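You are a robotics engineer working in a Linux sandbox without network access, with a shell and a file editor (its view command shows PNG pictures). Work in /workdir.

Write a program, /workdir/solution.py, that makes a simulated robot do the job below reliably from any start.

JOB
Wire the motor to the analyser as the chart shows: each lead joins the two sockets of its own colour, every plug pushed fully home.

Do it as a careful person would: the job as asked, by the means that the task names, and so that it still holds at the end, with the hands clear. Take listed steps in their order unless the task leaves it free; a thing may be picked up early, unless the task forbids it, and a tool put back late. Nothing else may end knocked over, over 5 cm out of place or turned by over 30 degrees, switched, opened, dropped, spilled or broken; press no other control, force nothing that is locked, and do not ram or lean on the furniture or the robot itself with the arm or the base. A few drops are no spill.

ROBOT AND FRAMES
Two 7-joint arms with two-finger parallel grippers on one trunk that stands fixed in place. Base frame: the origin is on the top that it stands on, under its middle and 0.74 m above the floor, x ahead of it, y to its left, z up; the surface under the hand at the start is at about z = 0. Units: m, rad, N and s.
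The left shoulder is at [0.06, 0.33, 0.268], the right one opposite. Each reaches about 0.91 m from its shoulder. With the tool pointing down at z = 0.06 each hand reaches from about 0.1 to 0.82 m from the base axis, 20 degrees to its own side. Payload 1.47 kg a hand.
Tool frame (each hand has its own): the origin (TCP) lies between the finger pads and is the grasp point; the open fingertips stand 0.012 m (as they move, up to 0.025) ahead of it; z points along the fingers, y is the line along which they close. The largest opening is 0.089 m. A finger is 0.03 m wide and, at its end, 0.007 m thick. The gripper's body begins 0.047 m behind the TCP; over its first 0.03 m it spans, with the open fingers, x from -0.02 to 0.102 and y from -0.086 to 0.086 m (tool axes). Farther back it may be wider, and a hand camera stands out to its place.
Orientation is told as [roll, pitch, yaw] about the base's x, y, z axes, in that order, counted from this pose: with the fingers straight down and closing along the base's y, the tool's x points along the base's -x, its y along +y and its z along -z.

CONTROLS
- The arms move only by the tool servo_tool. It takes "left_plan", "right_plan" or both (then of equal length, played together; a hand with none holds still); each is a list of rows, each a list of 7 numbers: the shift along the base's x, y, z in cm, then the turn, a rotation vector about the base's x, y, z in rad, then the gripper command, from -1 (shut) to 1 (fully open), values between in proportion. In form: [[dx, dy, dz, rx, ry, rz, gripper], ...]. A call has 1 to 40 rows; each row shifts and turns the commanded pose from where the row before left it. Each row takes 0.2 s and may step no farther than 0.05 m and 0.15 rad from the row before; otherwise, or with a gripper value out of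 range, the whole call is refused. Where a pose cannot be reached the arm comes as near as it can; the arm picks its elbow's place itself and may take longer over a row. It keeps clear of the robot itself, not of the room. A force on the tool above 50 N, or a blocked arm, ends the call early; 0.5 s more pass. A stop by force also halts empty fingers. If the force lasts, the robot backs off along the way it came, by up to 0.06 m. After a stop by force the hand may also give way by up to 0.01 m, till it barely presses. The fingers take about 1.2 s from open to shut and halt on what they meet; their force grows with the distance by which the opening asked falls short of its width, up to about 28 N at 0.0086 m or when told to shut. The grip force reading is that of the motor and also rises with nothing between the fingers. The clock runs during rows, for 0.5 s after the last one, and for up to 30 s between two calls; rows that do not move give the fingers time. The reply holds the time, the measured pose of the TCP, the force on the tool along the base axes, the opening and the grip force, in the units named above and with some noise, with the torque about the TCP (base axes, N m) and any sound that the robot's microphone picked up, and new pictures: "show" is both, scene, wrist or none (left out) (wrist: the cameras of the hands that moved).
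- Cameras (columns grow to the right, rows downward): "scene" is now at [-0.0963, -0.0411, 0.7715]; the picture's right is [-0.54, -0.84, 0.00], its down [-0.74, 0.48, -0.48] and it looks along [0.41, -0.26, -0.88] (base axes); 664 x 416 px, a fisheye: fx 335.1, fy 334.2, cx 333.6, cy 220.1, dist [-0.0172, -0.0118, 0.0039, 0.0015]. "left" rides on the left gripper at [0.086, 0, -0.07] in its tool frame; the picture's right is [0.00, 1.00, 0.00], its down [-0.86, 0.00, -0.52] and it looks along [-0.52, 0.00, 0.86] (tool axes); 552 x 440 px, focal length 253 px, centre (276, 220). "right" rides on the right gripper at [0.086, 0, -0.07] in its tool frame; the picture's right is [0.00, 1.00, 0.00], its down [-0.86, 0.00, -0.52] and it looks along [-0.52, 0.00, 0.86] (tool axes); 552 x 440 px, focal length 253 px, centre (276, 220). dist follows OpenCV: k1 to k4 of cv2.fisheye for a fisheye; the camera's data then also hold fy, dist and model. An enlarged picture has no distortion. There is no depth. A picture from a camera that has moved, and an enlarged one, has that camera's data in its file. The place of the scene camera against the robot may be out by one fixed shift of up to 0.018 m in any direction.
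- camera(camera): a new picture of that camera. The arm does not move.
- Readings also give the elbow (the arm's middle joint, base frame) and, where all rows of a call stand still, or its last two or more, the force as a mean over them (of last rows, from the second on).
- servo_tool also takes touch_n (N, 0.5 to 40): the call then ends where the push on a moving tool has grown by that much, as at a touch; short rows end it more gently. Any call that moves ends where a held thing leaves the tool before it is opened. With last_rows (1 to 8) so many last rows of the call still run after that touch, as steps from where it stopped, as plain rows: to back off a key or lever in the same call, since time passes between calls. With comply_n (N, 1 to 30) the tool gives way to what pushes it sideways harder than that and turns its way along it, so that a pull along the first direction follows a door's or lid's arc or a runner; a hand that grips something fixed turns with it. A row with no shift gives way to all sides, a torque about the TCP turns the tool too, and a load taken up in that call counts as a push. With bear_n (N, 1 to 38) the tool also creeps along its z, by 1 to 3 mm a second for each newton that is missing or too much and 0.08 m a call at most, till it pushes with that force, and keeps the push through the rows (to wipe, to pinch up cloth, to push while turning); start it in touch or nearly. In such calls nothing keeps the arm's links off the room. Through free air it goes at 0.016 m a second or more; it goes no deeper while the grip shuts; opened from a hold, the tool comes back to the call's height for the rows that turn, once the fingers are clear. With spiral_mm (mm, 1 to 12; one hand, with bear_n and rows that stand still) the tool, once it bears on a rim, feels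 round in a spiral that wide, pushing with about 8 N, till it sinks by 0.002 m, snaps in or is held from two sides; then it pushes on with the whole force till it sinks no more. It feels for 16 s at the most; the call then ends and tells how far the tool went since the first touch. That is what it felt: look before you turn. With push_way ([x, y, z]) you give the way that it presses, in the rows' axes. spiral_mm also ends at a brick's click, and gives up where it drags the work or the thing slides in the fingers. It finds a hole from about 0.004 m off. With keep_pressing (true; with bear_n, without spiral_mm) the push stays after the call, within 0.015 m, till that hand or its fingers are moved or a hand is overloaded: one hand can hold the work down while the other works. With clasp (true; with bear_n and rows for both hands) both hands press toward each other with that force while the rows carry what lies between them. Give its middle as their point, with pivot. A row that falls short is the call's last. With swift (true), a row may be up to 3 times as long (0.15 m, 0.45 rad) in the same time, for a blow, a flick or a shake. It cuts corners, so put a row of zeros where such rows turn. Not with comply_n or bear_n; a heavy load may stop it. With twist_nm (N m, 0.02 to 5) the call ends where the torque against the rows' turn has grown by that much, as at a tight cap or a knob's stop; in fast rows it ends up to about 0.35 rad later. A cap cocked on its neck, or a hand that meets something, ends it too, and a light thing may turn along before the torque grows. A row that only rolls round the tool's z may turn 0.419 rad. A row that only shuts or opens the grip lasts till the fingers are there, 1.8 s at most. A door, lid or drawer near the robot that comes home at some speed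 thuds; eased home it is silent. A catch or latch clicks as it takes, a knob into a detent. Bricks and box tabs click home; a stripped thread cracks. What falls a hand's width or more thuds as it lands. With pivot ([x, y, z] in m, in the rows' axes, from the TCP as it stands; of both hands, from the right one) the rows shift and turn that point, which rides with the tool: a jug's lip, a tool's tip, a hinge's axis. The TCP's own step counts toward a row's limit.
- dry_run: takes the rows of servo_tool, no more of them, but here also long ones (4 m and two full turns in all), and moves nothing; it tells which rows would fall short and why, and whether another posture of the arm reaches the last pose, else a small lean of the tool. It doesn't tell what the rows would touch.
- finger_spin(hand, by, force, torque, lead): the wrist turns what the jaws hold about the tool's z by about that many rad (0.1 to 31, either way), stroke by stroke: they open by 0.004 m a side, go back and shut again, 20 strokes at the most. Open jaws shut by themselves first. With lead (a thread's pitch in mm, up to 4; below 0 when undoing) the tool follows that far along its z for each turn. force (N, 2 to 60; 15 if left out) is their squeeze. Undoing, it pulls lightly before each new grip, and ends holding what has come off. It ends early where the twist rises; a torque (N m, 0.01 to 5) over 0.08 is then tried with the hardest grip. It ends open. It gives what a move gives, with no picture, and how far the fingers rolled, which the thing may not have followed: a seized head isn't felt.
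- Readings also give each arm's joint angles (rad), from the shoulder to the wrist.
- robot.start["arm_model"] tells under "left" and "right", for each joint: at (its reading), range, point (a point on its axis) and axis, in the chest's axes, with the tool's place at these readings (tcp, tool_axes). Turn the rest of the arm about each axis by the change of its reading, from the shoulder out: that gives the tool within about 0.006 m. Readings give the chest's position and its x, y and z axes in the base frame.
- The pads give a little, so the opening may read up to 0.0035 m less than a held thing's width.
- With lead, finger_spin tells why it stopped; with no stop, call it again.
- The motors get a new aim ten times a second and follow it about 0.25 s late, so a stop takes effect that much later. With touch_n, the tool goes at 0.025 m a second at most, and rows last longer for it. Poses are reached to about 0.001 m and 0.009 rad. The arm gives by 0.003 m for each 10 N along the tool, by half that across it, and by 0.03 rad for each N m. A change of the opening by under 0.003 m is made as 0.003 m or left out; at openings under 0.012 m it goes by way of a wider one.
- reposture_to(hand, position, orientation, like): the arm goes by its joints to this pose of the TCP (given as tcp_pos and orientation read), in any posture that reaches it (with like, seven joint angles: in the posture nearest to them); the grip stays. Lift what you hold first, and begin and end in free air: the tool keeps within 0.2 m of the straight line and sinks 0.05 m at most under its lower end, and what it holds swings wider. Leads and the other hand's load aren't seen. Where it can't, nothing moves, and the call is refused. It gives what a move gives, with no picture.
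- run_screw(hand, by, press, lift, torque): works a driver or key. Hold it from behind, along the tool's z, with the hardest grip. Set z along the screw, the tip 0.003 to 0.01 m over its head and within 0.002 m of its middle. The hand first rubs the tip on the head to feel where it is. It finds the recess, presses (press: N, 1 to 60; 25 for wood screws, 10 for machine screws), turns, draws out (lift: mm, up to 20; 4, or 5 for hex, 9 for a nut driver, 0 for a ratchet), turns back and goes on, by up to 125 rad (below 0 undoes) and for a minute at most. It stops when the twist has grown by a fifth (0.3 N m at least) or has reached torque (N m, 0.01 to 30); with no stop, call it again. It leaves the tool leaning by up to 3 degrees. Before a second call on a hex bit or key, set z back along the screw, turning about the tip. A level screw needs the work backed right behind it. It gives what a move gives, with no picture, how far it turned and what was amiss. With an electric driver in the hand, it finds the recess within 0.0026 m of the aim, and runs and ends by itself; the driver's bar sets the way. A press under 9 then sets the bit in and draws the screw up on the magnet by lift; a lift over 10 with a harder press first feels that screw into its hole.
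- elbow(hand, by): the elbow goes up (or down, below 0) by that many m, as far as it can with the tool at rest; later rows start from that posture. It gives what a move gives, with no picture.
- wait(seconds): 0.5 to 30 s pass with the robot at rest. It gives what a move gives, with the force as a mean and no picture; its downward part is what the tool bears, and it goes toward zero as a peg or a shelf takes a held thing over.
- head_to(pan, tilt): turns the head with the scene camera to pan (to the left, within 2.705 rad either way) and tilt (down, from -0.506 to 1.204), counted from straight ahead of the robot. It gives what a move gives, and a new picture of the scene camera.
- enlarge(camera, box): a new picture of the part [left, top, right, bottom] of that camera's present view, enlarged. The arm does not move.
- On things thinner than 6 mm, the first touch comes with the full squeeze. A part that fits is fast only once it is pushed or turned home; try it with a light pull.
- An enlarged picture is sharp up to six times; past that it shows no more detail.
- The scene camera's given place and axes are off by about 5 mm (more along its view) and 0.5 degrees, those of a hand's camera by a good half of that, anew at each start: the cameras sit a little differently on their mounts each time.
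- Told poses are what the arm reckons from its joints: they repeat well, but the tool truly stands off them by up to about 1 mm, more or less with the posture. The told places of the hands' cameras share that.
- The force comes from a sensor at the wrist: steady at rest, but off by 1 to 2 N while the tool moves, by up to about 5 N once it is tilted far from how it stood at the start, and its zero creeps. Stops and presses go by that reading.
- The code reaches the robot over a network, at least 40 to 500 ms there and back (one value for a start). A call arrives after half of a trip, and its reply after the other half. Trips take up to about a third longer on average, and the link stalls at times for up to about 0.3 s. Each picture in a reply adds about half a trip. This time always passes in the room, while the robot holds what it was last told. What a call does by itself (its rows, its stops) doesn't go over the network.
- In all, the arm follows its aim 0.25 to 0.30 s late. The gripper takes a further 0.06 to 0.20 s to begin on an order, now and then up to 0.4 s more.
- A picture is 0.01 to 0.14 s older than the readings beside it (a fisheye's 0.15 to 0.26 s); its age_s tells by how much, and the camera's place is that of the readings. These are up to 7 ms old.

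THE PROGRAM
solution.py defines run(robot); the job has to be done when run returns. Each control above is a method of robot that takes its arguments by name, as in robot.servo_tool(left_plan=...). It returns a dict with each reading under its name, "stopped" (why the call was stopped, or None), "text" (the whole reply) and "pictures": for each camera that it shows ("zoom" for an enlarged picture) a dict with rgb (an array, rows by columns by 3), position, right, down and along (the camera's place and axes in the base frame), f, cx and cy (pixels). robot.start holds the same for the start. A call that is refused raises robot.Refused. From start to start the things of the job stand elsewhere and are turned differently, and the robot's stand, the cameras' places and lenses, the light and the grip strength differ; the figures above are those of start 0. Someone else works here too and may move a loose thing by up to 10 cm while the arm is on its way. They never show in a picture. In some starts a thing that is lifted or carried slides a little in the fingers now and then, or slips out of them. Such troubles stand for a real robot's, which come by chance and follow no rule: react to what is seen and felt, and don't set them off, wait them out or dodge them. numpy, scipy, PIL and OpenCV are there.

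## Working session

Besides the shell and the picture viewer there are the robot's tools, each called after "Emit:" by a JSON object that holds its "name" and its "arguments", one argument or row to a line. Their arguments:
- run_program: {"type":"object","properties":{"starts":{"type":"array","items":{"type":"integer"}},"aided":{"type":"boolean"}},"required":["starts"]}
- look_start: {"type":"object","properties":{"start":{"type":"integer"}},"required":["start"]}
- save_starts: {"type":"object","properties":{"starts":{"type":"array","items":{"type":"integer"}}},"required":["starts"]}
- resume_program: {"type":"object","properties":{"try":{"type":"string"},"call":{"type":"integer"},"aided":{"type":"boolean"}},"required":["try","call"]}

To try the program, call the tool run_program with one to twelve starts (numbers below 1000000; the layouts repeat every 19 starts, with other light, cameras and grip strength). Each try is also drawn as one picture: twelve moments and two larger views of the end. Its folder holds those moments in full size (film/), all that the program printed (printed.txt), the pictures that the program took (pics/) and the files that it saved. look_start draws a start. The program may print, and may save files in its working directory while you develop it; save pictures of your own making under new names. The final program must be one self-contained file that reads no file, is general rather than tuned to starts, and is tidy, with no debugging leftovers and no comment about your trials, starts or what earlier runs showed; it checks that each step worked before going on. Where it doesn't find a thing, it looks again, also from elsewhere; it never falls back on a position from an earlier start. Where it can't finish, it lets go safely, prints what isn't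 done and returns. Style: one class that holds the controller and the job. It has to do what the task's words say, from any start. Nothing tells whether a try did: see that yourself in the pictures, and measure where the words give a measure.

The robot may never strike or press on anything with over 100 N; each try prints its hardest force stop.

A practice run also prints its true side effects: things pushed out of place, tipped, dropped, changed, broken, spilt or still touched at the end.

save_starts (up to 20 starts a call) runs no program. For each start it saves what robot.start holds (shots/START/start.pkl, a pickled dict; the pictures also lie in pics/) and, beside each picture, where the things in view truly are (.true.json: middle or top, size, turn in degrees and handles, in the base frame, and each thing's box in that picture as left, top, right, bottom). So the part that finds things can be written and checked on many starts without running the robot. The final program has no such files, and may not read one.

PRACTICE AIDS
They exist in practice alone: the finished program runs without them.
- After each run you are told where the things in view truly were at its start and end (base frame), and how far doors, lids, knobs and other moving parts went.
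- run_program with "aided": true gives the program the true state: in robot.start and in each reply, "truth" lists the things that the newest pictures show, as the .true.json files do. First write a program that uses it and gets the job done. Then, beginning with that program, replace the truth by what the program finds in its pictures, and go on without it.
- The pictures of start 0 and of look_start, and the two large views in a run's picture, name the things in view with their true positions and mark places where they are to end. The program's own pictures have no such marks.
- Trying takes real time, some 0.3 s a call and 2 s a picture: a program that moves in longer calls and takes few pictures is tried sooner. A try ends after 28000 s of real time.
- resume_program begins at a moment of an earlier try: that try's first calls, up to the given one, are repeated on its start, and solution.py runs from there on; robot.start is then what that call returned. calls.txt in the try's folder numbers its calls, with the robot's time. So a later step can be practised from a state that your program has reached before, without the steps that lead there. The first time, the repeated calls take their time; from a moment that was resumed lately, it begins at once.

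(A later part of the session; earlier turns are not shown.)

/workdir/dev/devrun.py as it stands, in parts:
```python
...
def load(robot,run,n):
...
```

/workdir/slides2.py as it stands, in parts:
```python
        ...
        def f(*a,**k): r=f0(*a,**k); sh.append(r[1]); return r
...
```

Emit:
{"name": "run_program", "arguments": {
  "starts": [1005,1006,1007,1008,1009,1010,1011,1012,1013,1014,1015,1016]
}}

```text
start 1005: the program ran to its end; ended at 1529 s after 776 calls; force stops 0; side effects: none; picture: runs/067_start1005/film.png
truly, at the start (base frame, m): blue phase lead middle [0.26, -0.175, 0.003]; blue phase plug middle [0.169, -0.113, 0.006], turned 74.0 degrees; blue phase plug middle [0.157, -0.153, 0.006], turned 74.0 degrees; yellow phase lead middle [0.31, 0.278, 0.003]; yellow phase plug middle [0.206, 0.309, 0.006], turned 85.0 degrees; yellow phase plug middle [0.202, 0.267, 0.006], turned 85.0 degrees; orange phase lead middle [0.419, 0.203, 0.003]; orange phase plug middle [0.316, 0.239, 0.006], turned 82.0 degrees; orange phase plug middle [0.31, 0.198, 0.006], turned 82.0 degrees; sensor lead middle [0.454, -0.418, 0.003]; sensor plug middle [0.377, -0.345, 0.006], turned 58.0 degrees; sensor plug middle [0.355, -0.381, 0.006], turned 58.0 degrees; motor test rig middle [0.364, -0.037, 0.027], turned -75.0 degrees; wiring chart middle [0.643, -0.091, 0.133], turned -97.0 degrees
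truly, at the end (base frame, m): blue phase lead middle [0.269, -0.03, 0.095]; blue phase plug middle [0.346, -0.108, 0.054], turned -104.0 degrees; blue phase plug middle [0.298, 0.074, 0.054], turned -30.0 degrees; yellow phase lead middle [0.277, -0.058, 0.088]; yellow phase plug middle [0.353, -0.137, 0.054], turned -99.0 degrees; yellow phase plug middle [0.306, 0.045, 0.054], turned -74.0 degrees; orange phase lead middle [0.287, -0.091, 0.091]; orange phase plug middle [0.361, -0.166, 0.054], turned -78.0 degrees; orange phase plug middle [0.313, 0.016, 0.054], turned -32.0 degrees; sensor lead middle [0.274, -0.068, 0.07]; sensor plug middle [0.337, -0.077, 0.057], turned -77.0 degrees; sensor plug middle [0.321, -0.015, 0.057], turned -77.0 degrees; wiring chart middle [0.643, -0.091, 0.133], turned -97.0 degrees

start 1006: the program ran to its end; ended at 1608 s after 798 calls; force stops 0; side effects: none; picture: runs/067_start1006/film.png
truly, at the start (base frame, m): blue phase lead middle [0.218, -0.152, 0.003]; blue phase plug middle [0.124, -0.099, 0.006], turned 72.0 degrees; blue phase plug middle [0.111, -0.139, 0.006], turned 72.0 degrees; yellow phase lead middle [0.26, 0.293, 0.003]; yellow phase plug middle [0.155, 0.319, 0.006], turned 87.0 degrees; yellow phase plug middle [0.152, 0.278, 0.006], turned 87.0 degrees; orange phase lead middle [0.351, 0.266, 0.004]; orange phase plug middle [0.246, 0.295, 0.007], turned 85.0 degrees; orange phase plug middle [0.243, 0.253, 0.006], turned 86.0 degrees; sensor lead middle [0.375, -0.248, 0.003]; sensor plug middle [0.269, -0.248, 0.006], turned 101.0 degrees; sensor plug middle [0.277, -0.289, 0.006], turned 101.0 degrees; wiring chart middle [0.564, 0.11, 0.133], turned -98.0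 degrees; motor test rig middle [0.278, 0.03, 0.027], turned -97.0 degrees
truly, at the end (base frame, m): blue phase lead middle [0.193, 0.073, 0.095]; blue phase plug middle [0.234, -0.029, 0.054], turned -127.0 degrees; blue phase plug middle [0.258, 0.158, 0.054], turned -96.0 degrees; yellow phase lead middle [0.19, 0.034, 0.093]; yellow phase plug middle [0.23, -0.058, 0.054], turned -16.0 degrees; yellow phase plug middle [0.254, 0.128, 0.054], turned -138.0 degrees; orange phase lead middle [0.185, 0.013, 0.095]; orange phase plug middle [0.226, -0.088, 0.054], turned -122.0 degrees; orange phase plug middle [0.251, 0.098, 0.054], turned -95.0 degrees; sensor lead middle [0.179, 0.036, 0.086]; sensor plug middle [0.238, 0.003, 0.057], turned -98.0 degrees; sensor plug middle [0.246, 0.067, 0.057], turned -98.0 degrees; wiring chart middle [0.564, 0.11, 0.133], turned -98.0 degrees

start 1007: the program ran to its end; ended at 1631 s after 838 calls; force stops 0; side effects: none; picture: runs/067_start1007/film.png
truly, at the start (base frame, m): blue phase lead middle [0.315, -0.232, 0.004]; blue phase plug middle [0.255, -0.146, 0.006], turned 81.0 degrees; blue phase plug middle [0.248, -0.187, 0.006], turned 81.0 degrees; yellow phase lead middle [0.308, 0.246, 0.003]; yellow phase plug middle [0.211, 0.294, 0.006], turned 75.0 degrees; yellow phase plug middle [0.2, 0.253, 0.006], turned 75.0 degrees; orange phase lead middle [0.301, 0.138, 0.003]; orange phase plug middle [0.194, 0.155, 0.006], turned 92.0 degrees; orange phase plug middle [0.196, 0.113, 0.006], turned 92.0 degrees; sensor lead middle [0.254, -0.234, 0.003]; sensor plug middle [0.153, -0.196, 0.006], turned 102.0 degrees; sensor plug middle [0.161, -0.237, 0.006], turned 102.0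 degrees; motor test rig middle [0.375, -0.053, 0.027], turned -91.0 degrees; wiring chart middle [0.613, -0.073, 0.133], turned -101.0 degrees
truly, at the end (base frame, m): blue phase lead middle [0.297, -0.001, 0.085]; blue phase plug middle [0.338, -0.116, 0.054], turned -92.0 degrees; blue phase plug middle [0.341, 0.072, 0.054], turned -129.0 degrees; yellow phase lead middle [0.285, -0.049, 0.097]; yellow phase plug middle [0.337, -0.146, 0.054], turned -117.0 degrees; yellow phase plug middle [0.341, 0.042, 0.054], turned -89.0 degrees; orange phase lead middle [0.285, -0.077, 0.101]; orange phase plug middle [0.337, -0.176, 0.054], turned -134.0 degrees; orange phase plug middle [0.341, 0.012, 0.054], turned -87.0 degrees; sensor lead middle [0.279, -0.027, 0.085]; sensor plug middle [0.339, -0.084, 0.057], turned -91.0 degrees; sensor plug middle [0.34, -0.02, 0.057], turned -90.0 degrees; wiring chart middle [0.613, -0.073, 0.133], turned -101.0 degrees
setback: the arm's way is not free
setback: it found no way there; nothing moved

start 1008: the program ran to its end; ended at 1420 s after 778 calls; force stops 0; side effects: none; picture: runs/067_start1008/film.png
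truly, at the start (base frame, m): blue phase lead middle [0.3, -0.241, 0.003]; blue phase plug middle [0.193, -0.224, 0.006], turned 92.0 degrees; blue phase plug middle [0.195, -0.266, 0.006], turned 92.0 degrees; yellow phase lead middle [0.217, 0.189, 0.008]; yellow phase plug middle [0.109, 0.165, 0.006], turned 123.0 degrees; yellow phase plug middle [0.132, 0.13, 0.006], turned 123.0 degrees; orange phase lead middle [0.308, 0.182, 0.003]; orange phase plug middle [0.206, 0.218, 0.006], turned 82.0 degrees; orange phase plug middle [0.2, 0.177, 0.006], turned 82.0 degrees; sensor lead middle [0.301, -0.387, 0.003]; sensor plug middle [0.204, -0.344, 0.006], turned 77.0 degrees; sensor plug middle [0.195, -0.385, 0.006], turned 77.0 degrees; wiring chart middle [0.56, -0.043, 0.133], turned -92.0 degrees; motor test rig middle [0.341, -0.043, 0.027], turned -89.0 degrees
truly, at the end (base frame, m): blue phase lead middle [0.251, -0.016, 0.093]; blue phase plug middle [0.305, -0.107, 0.054], turned -95.0 degrees; blue phase plug middle [0.303, 0.08, 0.054], turned -42.0 degrees; yellow phase lead middle [0.255, -0.047, 0.079]; yellow phase plug middle [0.306, -0.137, 0.054], turned -93.0 degrees; orange phase lead middle [0.251, -0.071, 0.094]; orange phase plug middle [0.306, -0.167, 0.054], turned -130.0 degrees; orange phase plug middle [0.304, 0.021, 0.054], turned -87.0 degrees; sensor lead middle [0.247, -0.05, 0.067]; sensor plug middle [0.305, -0.075, 0.057], turned -90.0 degrees; sensor plug middle [0.304, -0.011, 0.057], turned -90.0 degrees

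start 1009: the program ran to its end; ended at 1649 s after 839 calls; force stops 0; side effects: none; picture: runs/067_start1009/film.png
truly, at the start (base frame, m): blue phase lead middle [0.403, -0.207, 0.003]; blue phase plug middle [0.295, -0.226, 0.006], turned 115.0 degrees; blue phase plug middle [0.312, -0.264, 0.006], turned 115.0 degrees; yellow phase lead middle [0.296, 0.229, 0.003]; yellow phase plug middle [0.191, 0.257, 0.006], turned 86.0 degrees; yellow phase plug middle [0.188, 0.215, 0.006], turned 86.0 degrees; orange phase lead middle [0.28, 0.147, 0.003]; orange phase plug middle [0.175, 0.139, 0.006], turned 99.0 degrees; orange phase plug middle [0.182, 0.098, 0.006], turned 99.0 degrees; sensor lead middle [0.45, -0.344, 0.003]; sensor plug middle [0.357, -0.356, 0.006], turned 125.0 degrees; sensor plug middle [0.381, -0.39, 0.006], turned 125.0 degrees; wiring chart middle [0.595, -0.127, 0.133], turned -90.0 degrees; motor test rig middle [0.346, -0.025, 0.027], turned -81.0 degrees
truly, at the end (base frame, m): blue phase lead middle [0.253, -0.006, 0.096]; blue phase plug middle [0.321, -0.094, 0.054], turned -125.0 degrees; blue phase plug middle [0.292, 0.091, 0.054], turned -81.0 degrees; yellow phase lead middle [0.258, -0.038, 0.092]; yellow phase plug middle [0.325, -0.124, 0.054], turned -108.0 degrees; yellow phase plug middle [0.296, 0.062, 0.054], turned -78.0 degrees; orange phase lead middle [0.263, -0.066, 0.095]; orange phase plug middle [0.33, -0.153, 0.054], turned -152.0 degrees; orange phase plug middle [0.301, 0.032, 0.054], turned -79.0 degrees; sensor lead middle [0.268, -0.049, 0.09]; sensor plug middle [0.316, -0.063, 0.057], turned -79.0 degrees; sensor plug middle [0.306, 0.001, 0.057], turned -82.0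 degrees; wiring chart middle [0.595, -0.127, 0.133], turned -90.0 degrees
setback: stopped in row 1 (right hand): the held thing left the tool; the commanded pose is now the measured one

start 1010: the program ran to its end; ended at 2424 s after 1110 calls; force stops 0; side effects: none; picture: runs/067_start1010/film.png
truly, at the start (base frame, m): blue phase lead middle [0.409, -0.27, 0.003]; blue phase plug middle [0.317, -0.213, 0.006], turned 69.0 degrees; blue phase plug middle [0.302, -0.252, 0.006], turned 69.0 degrees; yellow phase lead middle [0.446, 0.405, 0.003]; yellow phase plug middle [0.338, 0.412, 0.006], turned 98.0 degrees; yellow phase plug middle [0.344, 0.37, 0.006], turned 98.0 degrees; orange phase lead middle [0.383, 0.21, 0.02]; orange phase plug middle [0.346, 0.253, 0.006], turned 56.0 degrees; orange phase plug middle [0.323, 0.218, 0.006], turned 56.0 degrees; sensor lead middle [0.36, -0.365, 0.003]; sensor plug middle [0.275, -0.301, 0.006], turned 64.0 degrees; sensor plug middle [0.257, -0.339, 0.006], turned 64.0 degrees; wiring chart middle [0.531, 0.077, 0.133], turned -88.0 degrees; motor test rig middle [0.25, 0.013, 0.027], turned -91.0 degrees
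truly, at the end (base frame, m): blue phase lead middle [0.162, 0.047, 0.083]; blue phase plug middle [0.214, -0.05, 0.054], turned -123.0 degrees; blue phase plug middle [0.216, 0.138, 0.054], turned -87.0 degrees; yellow phase lead middle [0.164, 0.009, 0.081]; yellow phase plug middle [0.213, -0.08, 0.054], turned -96.0 degrees; yellow phase plug middle [0.215, 0.108, 0.054], turned -39.0 degrees; orange phase lead middle [0.181, -0.031, 0.106]; orange phase plug middle [0.213, -0.11, 0.054], turned 133.0 degrees; orange phase plug middle [0.215, 0.078, 0.054], turned 47.0 degrees; sensor lead middle [0.156, 0.009, 0.068]; sensor plug middle [0.214, -0.018, 0.057], turned -92.0 degrees; sensor plug middle [0.215, 0.046, 0.057], turned -92.0 degrees; wiring chart middle [0.531, 0.077, 0.133], turned -88.0 degrees
setback: the orange plug is not seen hanging at the catching place
setback: the orange plug is caught askew
setback: the orange plug is caught askew
setback: the orange plug is caught askew

start 1011: the program ran to its end; ended at 1719 s after 852 calls; force stops 0; side effects: none; picture: runs/067_start1011/film.png
truly, at the start (base frame, m): blue phase lead middle [0.281, -0.201, 0.003]; blue phase plug middle [0.182, -0.167, 0.006], turned 118.0 degrees; blue phase plug middle [0.202, -0.204, 0.006], turned 118.0 degrees; yellow phase lead middle [0.276, 0.276, 0.003]; yellow phase plug middle [0.169, 0.26, 0.006], turned 109.0 degrees; yellow phase plug middle [0.183, 0.221, 0.006], turned 109.0 degrees; orange phase lead middle [0.375, 0.183, 0.003]; orange phase plug middle [0.268, 0.198, 0.006], turned 93.0 degrees; orange phase plug middle [0.27, 0.156, 0.006], turned 93.0 degrees; sensor lead middle [0.367, -0.327, 0.003];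 sensor plug middle [0.268, -0.288, 0.006], turned 80.0 degrees; sensor plug middle [0.261, -0.33, 0.006], turned 80.0 degrees; wiring chart middle [0.63, -0.022, 0.133], turned -102.0 degrees; motor test rig middle [0.359, -0.044, 0.027], turned -73.0 degrees
truly, at the end (base frame, m): blue phase lead middle [0.262, -0.033, 0.096]; blue phase plug middle [0.343, -0.116, 0.054], turned -79.0 degrees; blue phase plug middle [0.288, 0.064, 0.054], turned -68.0 degrees; yellow phase lead middle [0.272, -0.068, 0.09]; yellow phase plug middle [0.352, -0.144, 0.054], turned -102.0 degrees; yellow phase plug middle [0.297, 0.035, 0.054], turned -68.0 degrees; orange phase lead middle [0.283, -0.101, 0.093]; orange phase plug middle [0.361, -0.173, 0.054], turned -75.0 degrees; orange phase plug middle [0.305, 0.006, 0.054], turned -32.0 degrees; sensor lead middle [0.268, -0.077, 0.072]; sensor plug middle [0.333, -0.085, 0.057], turned -74.0 degrees; sensor plug middle [0.315, -0.024, 0.057], turned -74.0 degrees

start 1012: the program ran to its end; ended at 1834 s after 816 calls; force stops 0; side effects: none; picture: runs/067_start1012/film.png
truly, at the start (base frame, m): blue phase lead middle [0.269, -0.145, 0.003]; blue phase plug middle [0.179, -0.082, 0.006], turned 79.0 degrees; blue phase plug middle [0.171, -0.123, 0.006], turned 79.0 degrees; yellow phase lead middle [0.246, 0.243, 0.003]; yellow phase plug middle [0.159, 0.242, 0.006], turned 71.0 degrees; yellow phase plug middle [0.145, 0.203, 0.006], turned 71.0 degrees; orange phase lead middle [0.404, 0.248, 0.003]; orange phase plug middle [0.321, 0.277, 0.006], turned 78.0 degrees; orange phase plug middle [0.312, 0.236, 0.006], turned 78.0 degrees; sensor lead middle [0.347, -0.315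, 0.003]; sensor plug middle [0.249, -0.275, 0.006], turned 79.0 degrees; sensor plug middle [0.241, -0.316, 0.006], turned 79.0 degrees; wiring chart middle [0.575, 0.079, 0.133], turned -81.0 degrees; motor test rig middle [0.323, 0.036, 0.027], turned -94.0 degrees
truly, at the end (base frame, m): blue phase lead middle [0.25, 0.079, 0.071]; blue phase plug middle [0.283, -0.025, 0.054], turned -137.0 degrees; blue phase plug middle [0.296, 0.162, 0.054], turned -115.0 degrees; yellow phase lead middle [0.25, 0.044, 0.075]; yellow phase plug middle [0.28, -0.055, 0.054], turned 135.0 degrees; yellow phase plug middle [0.294, 0.132, 0.054], turned 88.0 degrees; orange phase lead middle [0.249, 0.026, 0.07]; orange phase plug middle [0.278, -0.085, 0.054], turned 160.0 degrees; orange phase plug middle [0.292, 0.102, 0.054], turned -47.0 degrees; sensor lead middle [0.236, 0.036, 0.056]; sensor plug middle [0.285, 0.006, 0.057], turned -95.0 degrees; sensor plug middle [0.29, 0.07, 0.057], turned -96.0 degrees; wiring chart middle [0.575, 0.079, 0.133], turned -81.0 degrees

start 1013: the program ran to its end; ended at 1611 s after 820 calls; force stops 0; side effects: none; picture: runs/067_start1013/film.png
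truly, at the start (base frame, m): blue phase lead middle [0.42, -0.341, 0.003]; blue phase plug middle [0.318, -0.306, 0.006], turned 82.0 degrees; blue phase plug middle [0.312, -0.347, 0.006], turned 82.0 degrees; yellow phase lead middle [0.223, 0.254, 0.003]; yellow phase plug middle [0.115, 0.243, 0.006], turned 107.0 degrees; yellow phase plug middle [0.127, 0.203, 0.006], turned 107.0 degrees; orange phase lead middle [0.306, 0.197, 0.003]; orange phase plug middle [0.205, 0.158, 0.006], turned 122.0 degrees; orange phase plug middle [0.228, 0.122, 0.006], turned 122.0 degrees; sensor lead middle [0.306, -0.408, 0.003]; sensor plug middle [0.203, -0.383, 0.006], turned 88.0 degrees; wiring chart middle [0.552, -0.034, 0.133], turned -91.0 degrees; motor test rig middle [0.254, -0.077, 0.027], turned -91.0 degrees
truly, at the end (base frame, m): blue phase lead middle [0.166, -0.046, 0.088]; blue phase plug middle [0.217, -0.141, 0.054], turned -126.0 degrees; blue phase plug middle [0.22, 0.047, 0.054], turned -72.0 degrees; yellow phase lead middle [0.183, -0.086, 0.076]; yellow phase plug middle [0.219, 0.017, 0.054], turned -60.0 degrees; yellow phase plug middle [0.217, -0.171, 0.054], turned -47.0 degrees; orange phase lead middle [0.165, -0.103, 0.095]; orange phase plug middle [0.217, -0.201, 0.054], turned -134.0 degrees; orange phase plug middle [0.219, -0.013, 0.054], turned -87.0 degrees; sensor lead middle [0.167, -0.085, 0.058]; sensor plug middle [0.217, -0.11, 0.058], turned -90.0 degrees; sensor plug middle [0.218, -0.045, 0.057], turned -92.0 degrees

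start 1014: the program ran to its end; ended at 1561 s after 851 calls; force stops 0; side effects: none; picture: runs/067_start1014/film.png
truly, at the start (base frame, m): blue phase lead middle [0.141, -0.133, 0.025]; blue phase plug middle [0.041, -0.123, 0.006], turned 97.0 degrees; blue phase plug middle [0.045, -0.165, 0.006], turned 96.0 degrees; yellow phase lead middle [0.327, 0.391, 0.003]; orange phase lead middle [0.242, 0.221, 0.003]; orange phase plug middle [0.138, 0.253, 0.006], turned 84.0 degrees; orange phase plug middle [0.134, 0.211, 0.006], turned 84.0 degrees; sensor lead middle [0.317, -0.231, 0.003]; sensor plug middle [0.218, -0.269, 0.006], turned 122.0 degrees; sensor plug middle [0.24, -0.304, 0.006], turned 122.0 degrees; wiring chart middle [0.519, -0.085, 0.133], turned -79.0 degrees; motor test rig middle [0.214, 0.002, 0.027], turned -78.0 degrees
truly, at the end (base frame, m): blue phase lead middle [0.125, 0.021, 0.078]; blue phase plug middle [0.192, -0.068, 0.054], turned -167.0 degrees; yellow phase lead middle [0.13, -0.02, 0.08]; yellow phase plug middle [0.199, -0.098, 0.054], turned -81.0 degrees; orange phase lead middle [0.131, -0.045, 0.097]; orange phase plug middle [0.205, -0.127, 0.054], turned -92.0 degrees; orange phase plug middle [0.165, 0.057, 0.054], turned -77.0 degrees; sensor lead middle [0.13, -0.01, 0.073]; sensor plug middle [0.186, -0.037, 0.057], turned -80.0 degrees; sensor plug middle [0.172, 0.026, 0.057], turned -77.0 degrees; wiring chart middle [0.519, -0.085, 0.133], turned -79.0 degrees

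start 1015: the program ran to its end; ended at 1565 s after 804 calls; force stops 0; side effects: none; picture: runs/067_start1015/film.png
truly, at the start (base frame, m): blue phase lead middle [0.286, -0.238, 0.003]; blue phase plug middle [0.178, -0.24, 0.006], turned 102.0 degrees; blue phase plug middle [0.187, -0.281, 0.006], turned 102.0 degrees; yellow phase lead middle [0.405, 0.237, 0.003]; yellow phase plug middle [0.31, 0.288, 0.006], turned 72.0 degrees; yellow phase plug middle [0.297, 0.248, 0.006], turned 72.0 degrees; orange phase lead middle [0.273, 0.161, 0.003]; orange phase plug middle [0.171, 0.198, 0.006], turned 81.0 degrees; orange phase plug middle [0.165, 0.156, 0.006], turned 81.0 degrees; sensor lead middle [0.328, -0.337, 0.003]; sensor plug middle [0.219, -0.331, 0.006], turned 110.0 degrees; sensor plug middle [0.233, -0.37, 0.006], turned 110.0 degrees; wiring chart middle [0.479, -0.104, 0.133], turned -89.0 degrees; motor test rig middle [0.201, -0.036, 0.027], turned -86.0 degrees
truly, at the end (base frame, m): blue phase lead middle [0.109, -0.014, 0.094]; blue phase plug middle [0.17, -0.103, 0.054], turned -88.0 degrees; blue phase plug middle [0.157, 0.085, 0.054], turned -58.0 degrees; yellow phase lead middle [0.112, -0.037, 0.089]; yellow phase plug middle [0.172, -0.132, 0.054], turned -129.0 degrees; yellow phase plug middle [0.159, 0.055, 0.054], turned -78.0 degrees; orange phase lead middle [0.114, -0.068, 0.097]; orange phase plug middle [0.174, -0.162, 0.054], turned -128.0 degrees; orange phase plug middle [0.161, 0.025, 0.054], turned -83.0 degrees; sensor lead middle [0.113, -0.039, 0.07]; sensor plug middle [0.167, -0.071, 0.057], turned -86.0 degrees; sensor plug middle [0.163, -0.007, 0.057], turned -84.0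 degrees; wiring chart middle [0.479, -0.104, 0.133], turned -89.0 degrees

start 1016: the program ran to its end; ended at 1878 s after 929 calls; force stops 0; side effects: none; picture: runs/067_start1016/film.png
truly, at the start (base frame, m): blue phase lead middle [0.393, -0.293, 0.003]; blue phase plug middle [0.315, -0.218, 0.006], turned 57.0 degrees; blue phase plug middle [0.293, -0.254, 0.006], turned 57.0 degrees; yellow phase lead middle [0.438, 0.296, 0.003]; yellow phase plug middle [0.333, 0.322, 0.006], turned 88.0 degrees; yellow phase plug middle [0.331, 0.28, 0.006], turned 88.0 degrees; orange phase lead middle [0.366, 0.166, 0.003]; orange phase plug middle [0.281, 0.204, 0.006], turned 53.0 degrees; orange phase plug middle [0.255, 0.17, 0.006], turned 53.0 degrees; sensor lead middle [0.27, -0.328, 0.003]; sensor plug middle [0.188, -0.262, 0.006], turned 62.0 degrees; sensor plug middle [0.168, -0.299, 0.006], turned 62.0 degrees; wiring chart middle [0.604, -0.08, 0.133], turned -99.0 degrees; motor test rig middle [0.372, -0.007, 0.027], turned -91.0 degrees
truly, at the end (base frame, m): blue phase lead middle [0.284, 0.02, 0.09]; blue phase plug middle [0.335, -0.071, 0.054], turned -95.0 degrees; blue phase plug middle [0.338, 0.117, 0.054], turned -45.0 degrees; yellow phase lead middle [0.287, 0.001, 0.083]; yellow phase plug middle [0.335, -0.101, 0.054], turned 177.0 degrees; yellow phase plug middle [0.337, 0.088, 0.054], turned -88.0 degrees; orange phase lead middle [0.283, -0.046, 0.1]; orange phase plug middle [0.334, -0.13, 0.054], turned -71.0 degrees; orange phase plug middle [0.337, 0.058, 0.054], turned -80.0 degrees; sensor lead middle [0.279, -0.008, 0.066]; sensor plug middle [0.335, -0.039, 0.057], turned -91.0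 degrees; sensor plug middle [0.337, 0.026, 0.057], turned -92.0 degrees; wiring chart middle [0.604, -0.08, 0.133], turned -99.0 degrees
setback: the yellow plug is caught askew
```

```bash
cd /workdir; ls runs/067_start1008/pics/*.png | tail -6; tail -12 runs/067_start1008/calls.txt | cut -c1-150; cat > endpics.py <<'E'
import sys,glob,cv2,numpy as np
rows=[]
for r in sys.argv[1:]:
    for d in sorted(glob.glob('runs/%s*'%r)):
        P=sorted(glob.glob(d+'/pics/*.png'),key=lambda f:int(f.split('/')[-1].split('_')[0]))[-8:]
        import json
        H=[p for p in P if json.load(open(p[:-4]+'.json'))['position'][2]<0.5][-2:]
        ims=[cv2.resize(cv2.imread(p),(640,510)) for p in H]
        cv2.putText(ims[0],d[5:],(5,20),0,0.7,(0,0,255),2); rows.append(np.hstack(ims))
cv2.imwrite('tmp/m.png',np.vstack(rows))
E
python3 endpics.py 067_start1008 067_start1014 067_start1013
```

```text
runs/067_start1008/pics/788_zoom.png
runs/067_start1008/pics/809_zoom.png
runs/067_start1008/pics/827_zoom.png
runs/067_start1008/pics/832_zoom.png
runs/067_start1008/pics/835_zoom.png
runs/067_start1008/pics/836_zoom.png
767 1405.0 s servo_tool
768 1407.0 s reposture_to
769 1408.9 s reposture_to
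770 1408.9 s enlarge
771 1411.5 s reposture_to
772 1413.5 s reposture_to
773 1415.6 s servo_tool
774 1417.0 s reposture_to
775 1417.0 s enlarge
776 1419.2 s reposture_to
777 1419.4 s enlarge
778 1419.5 s enlarge
```

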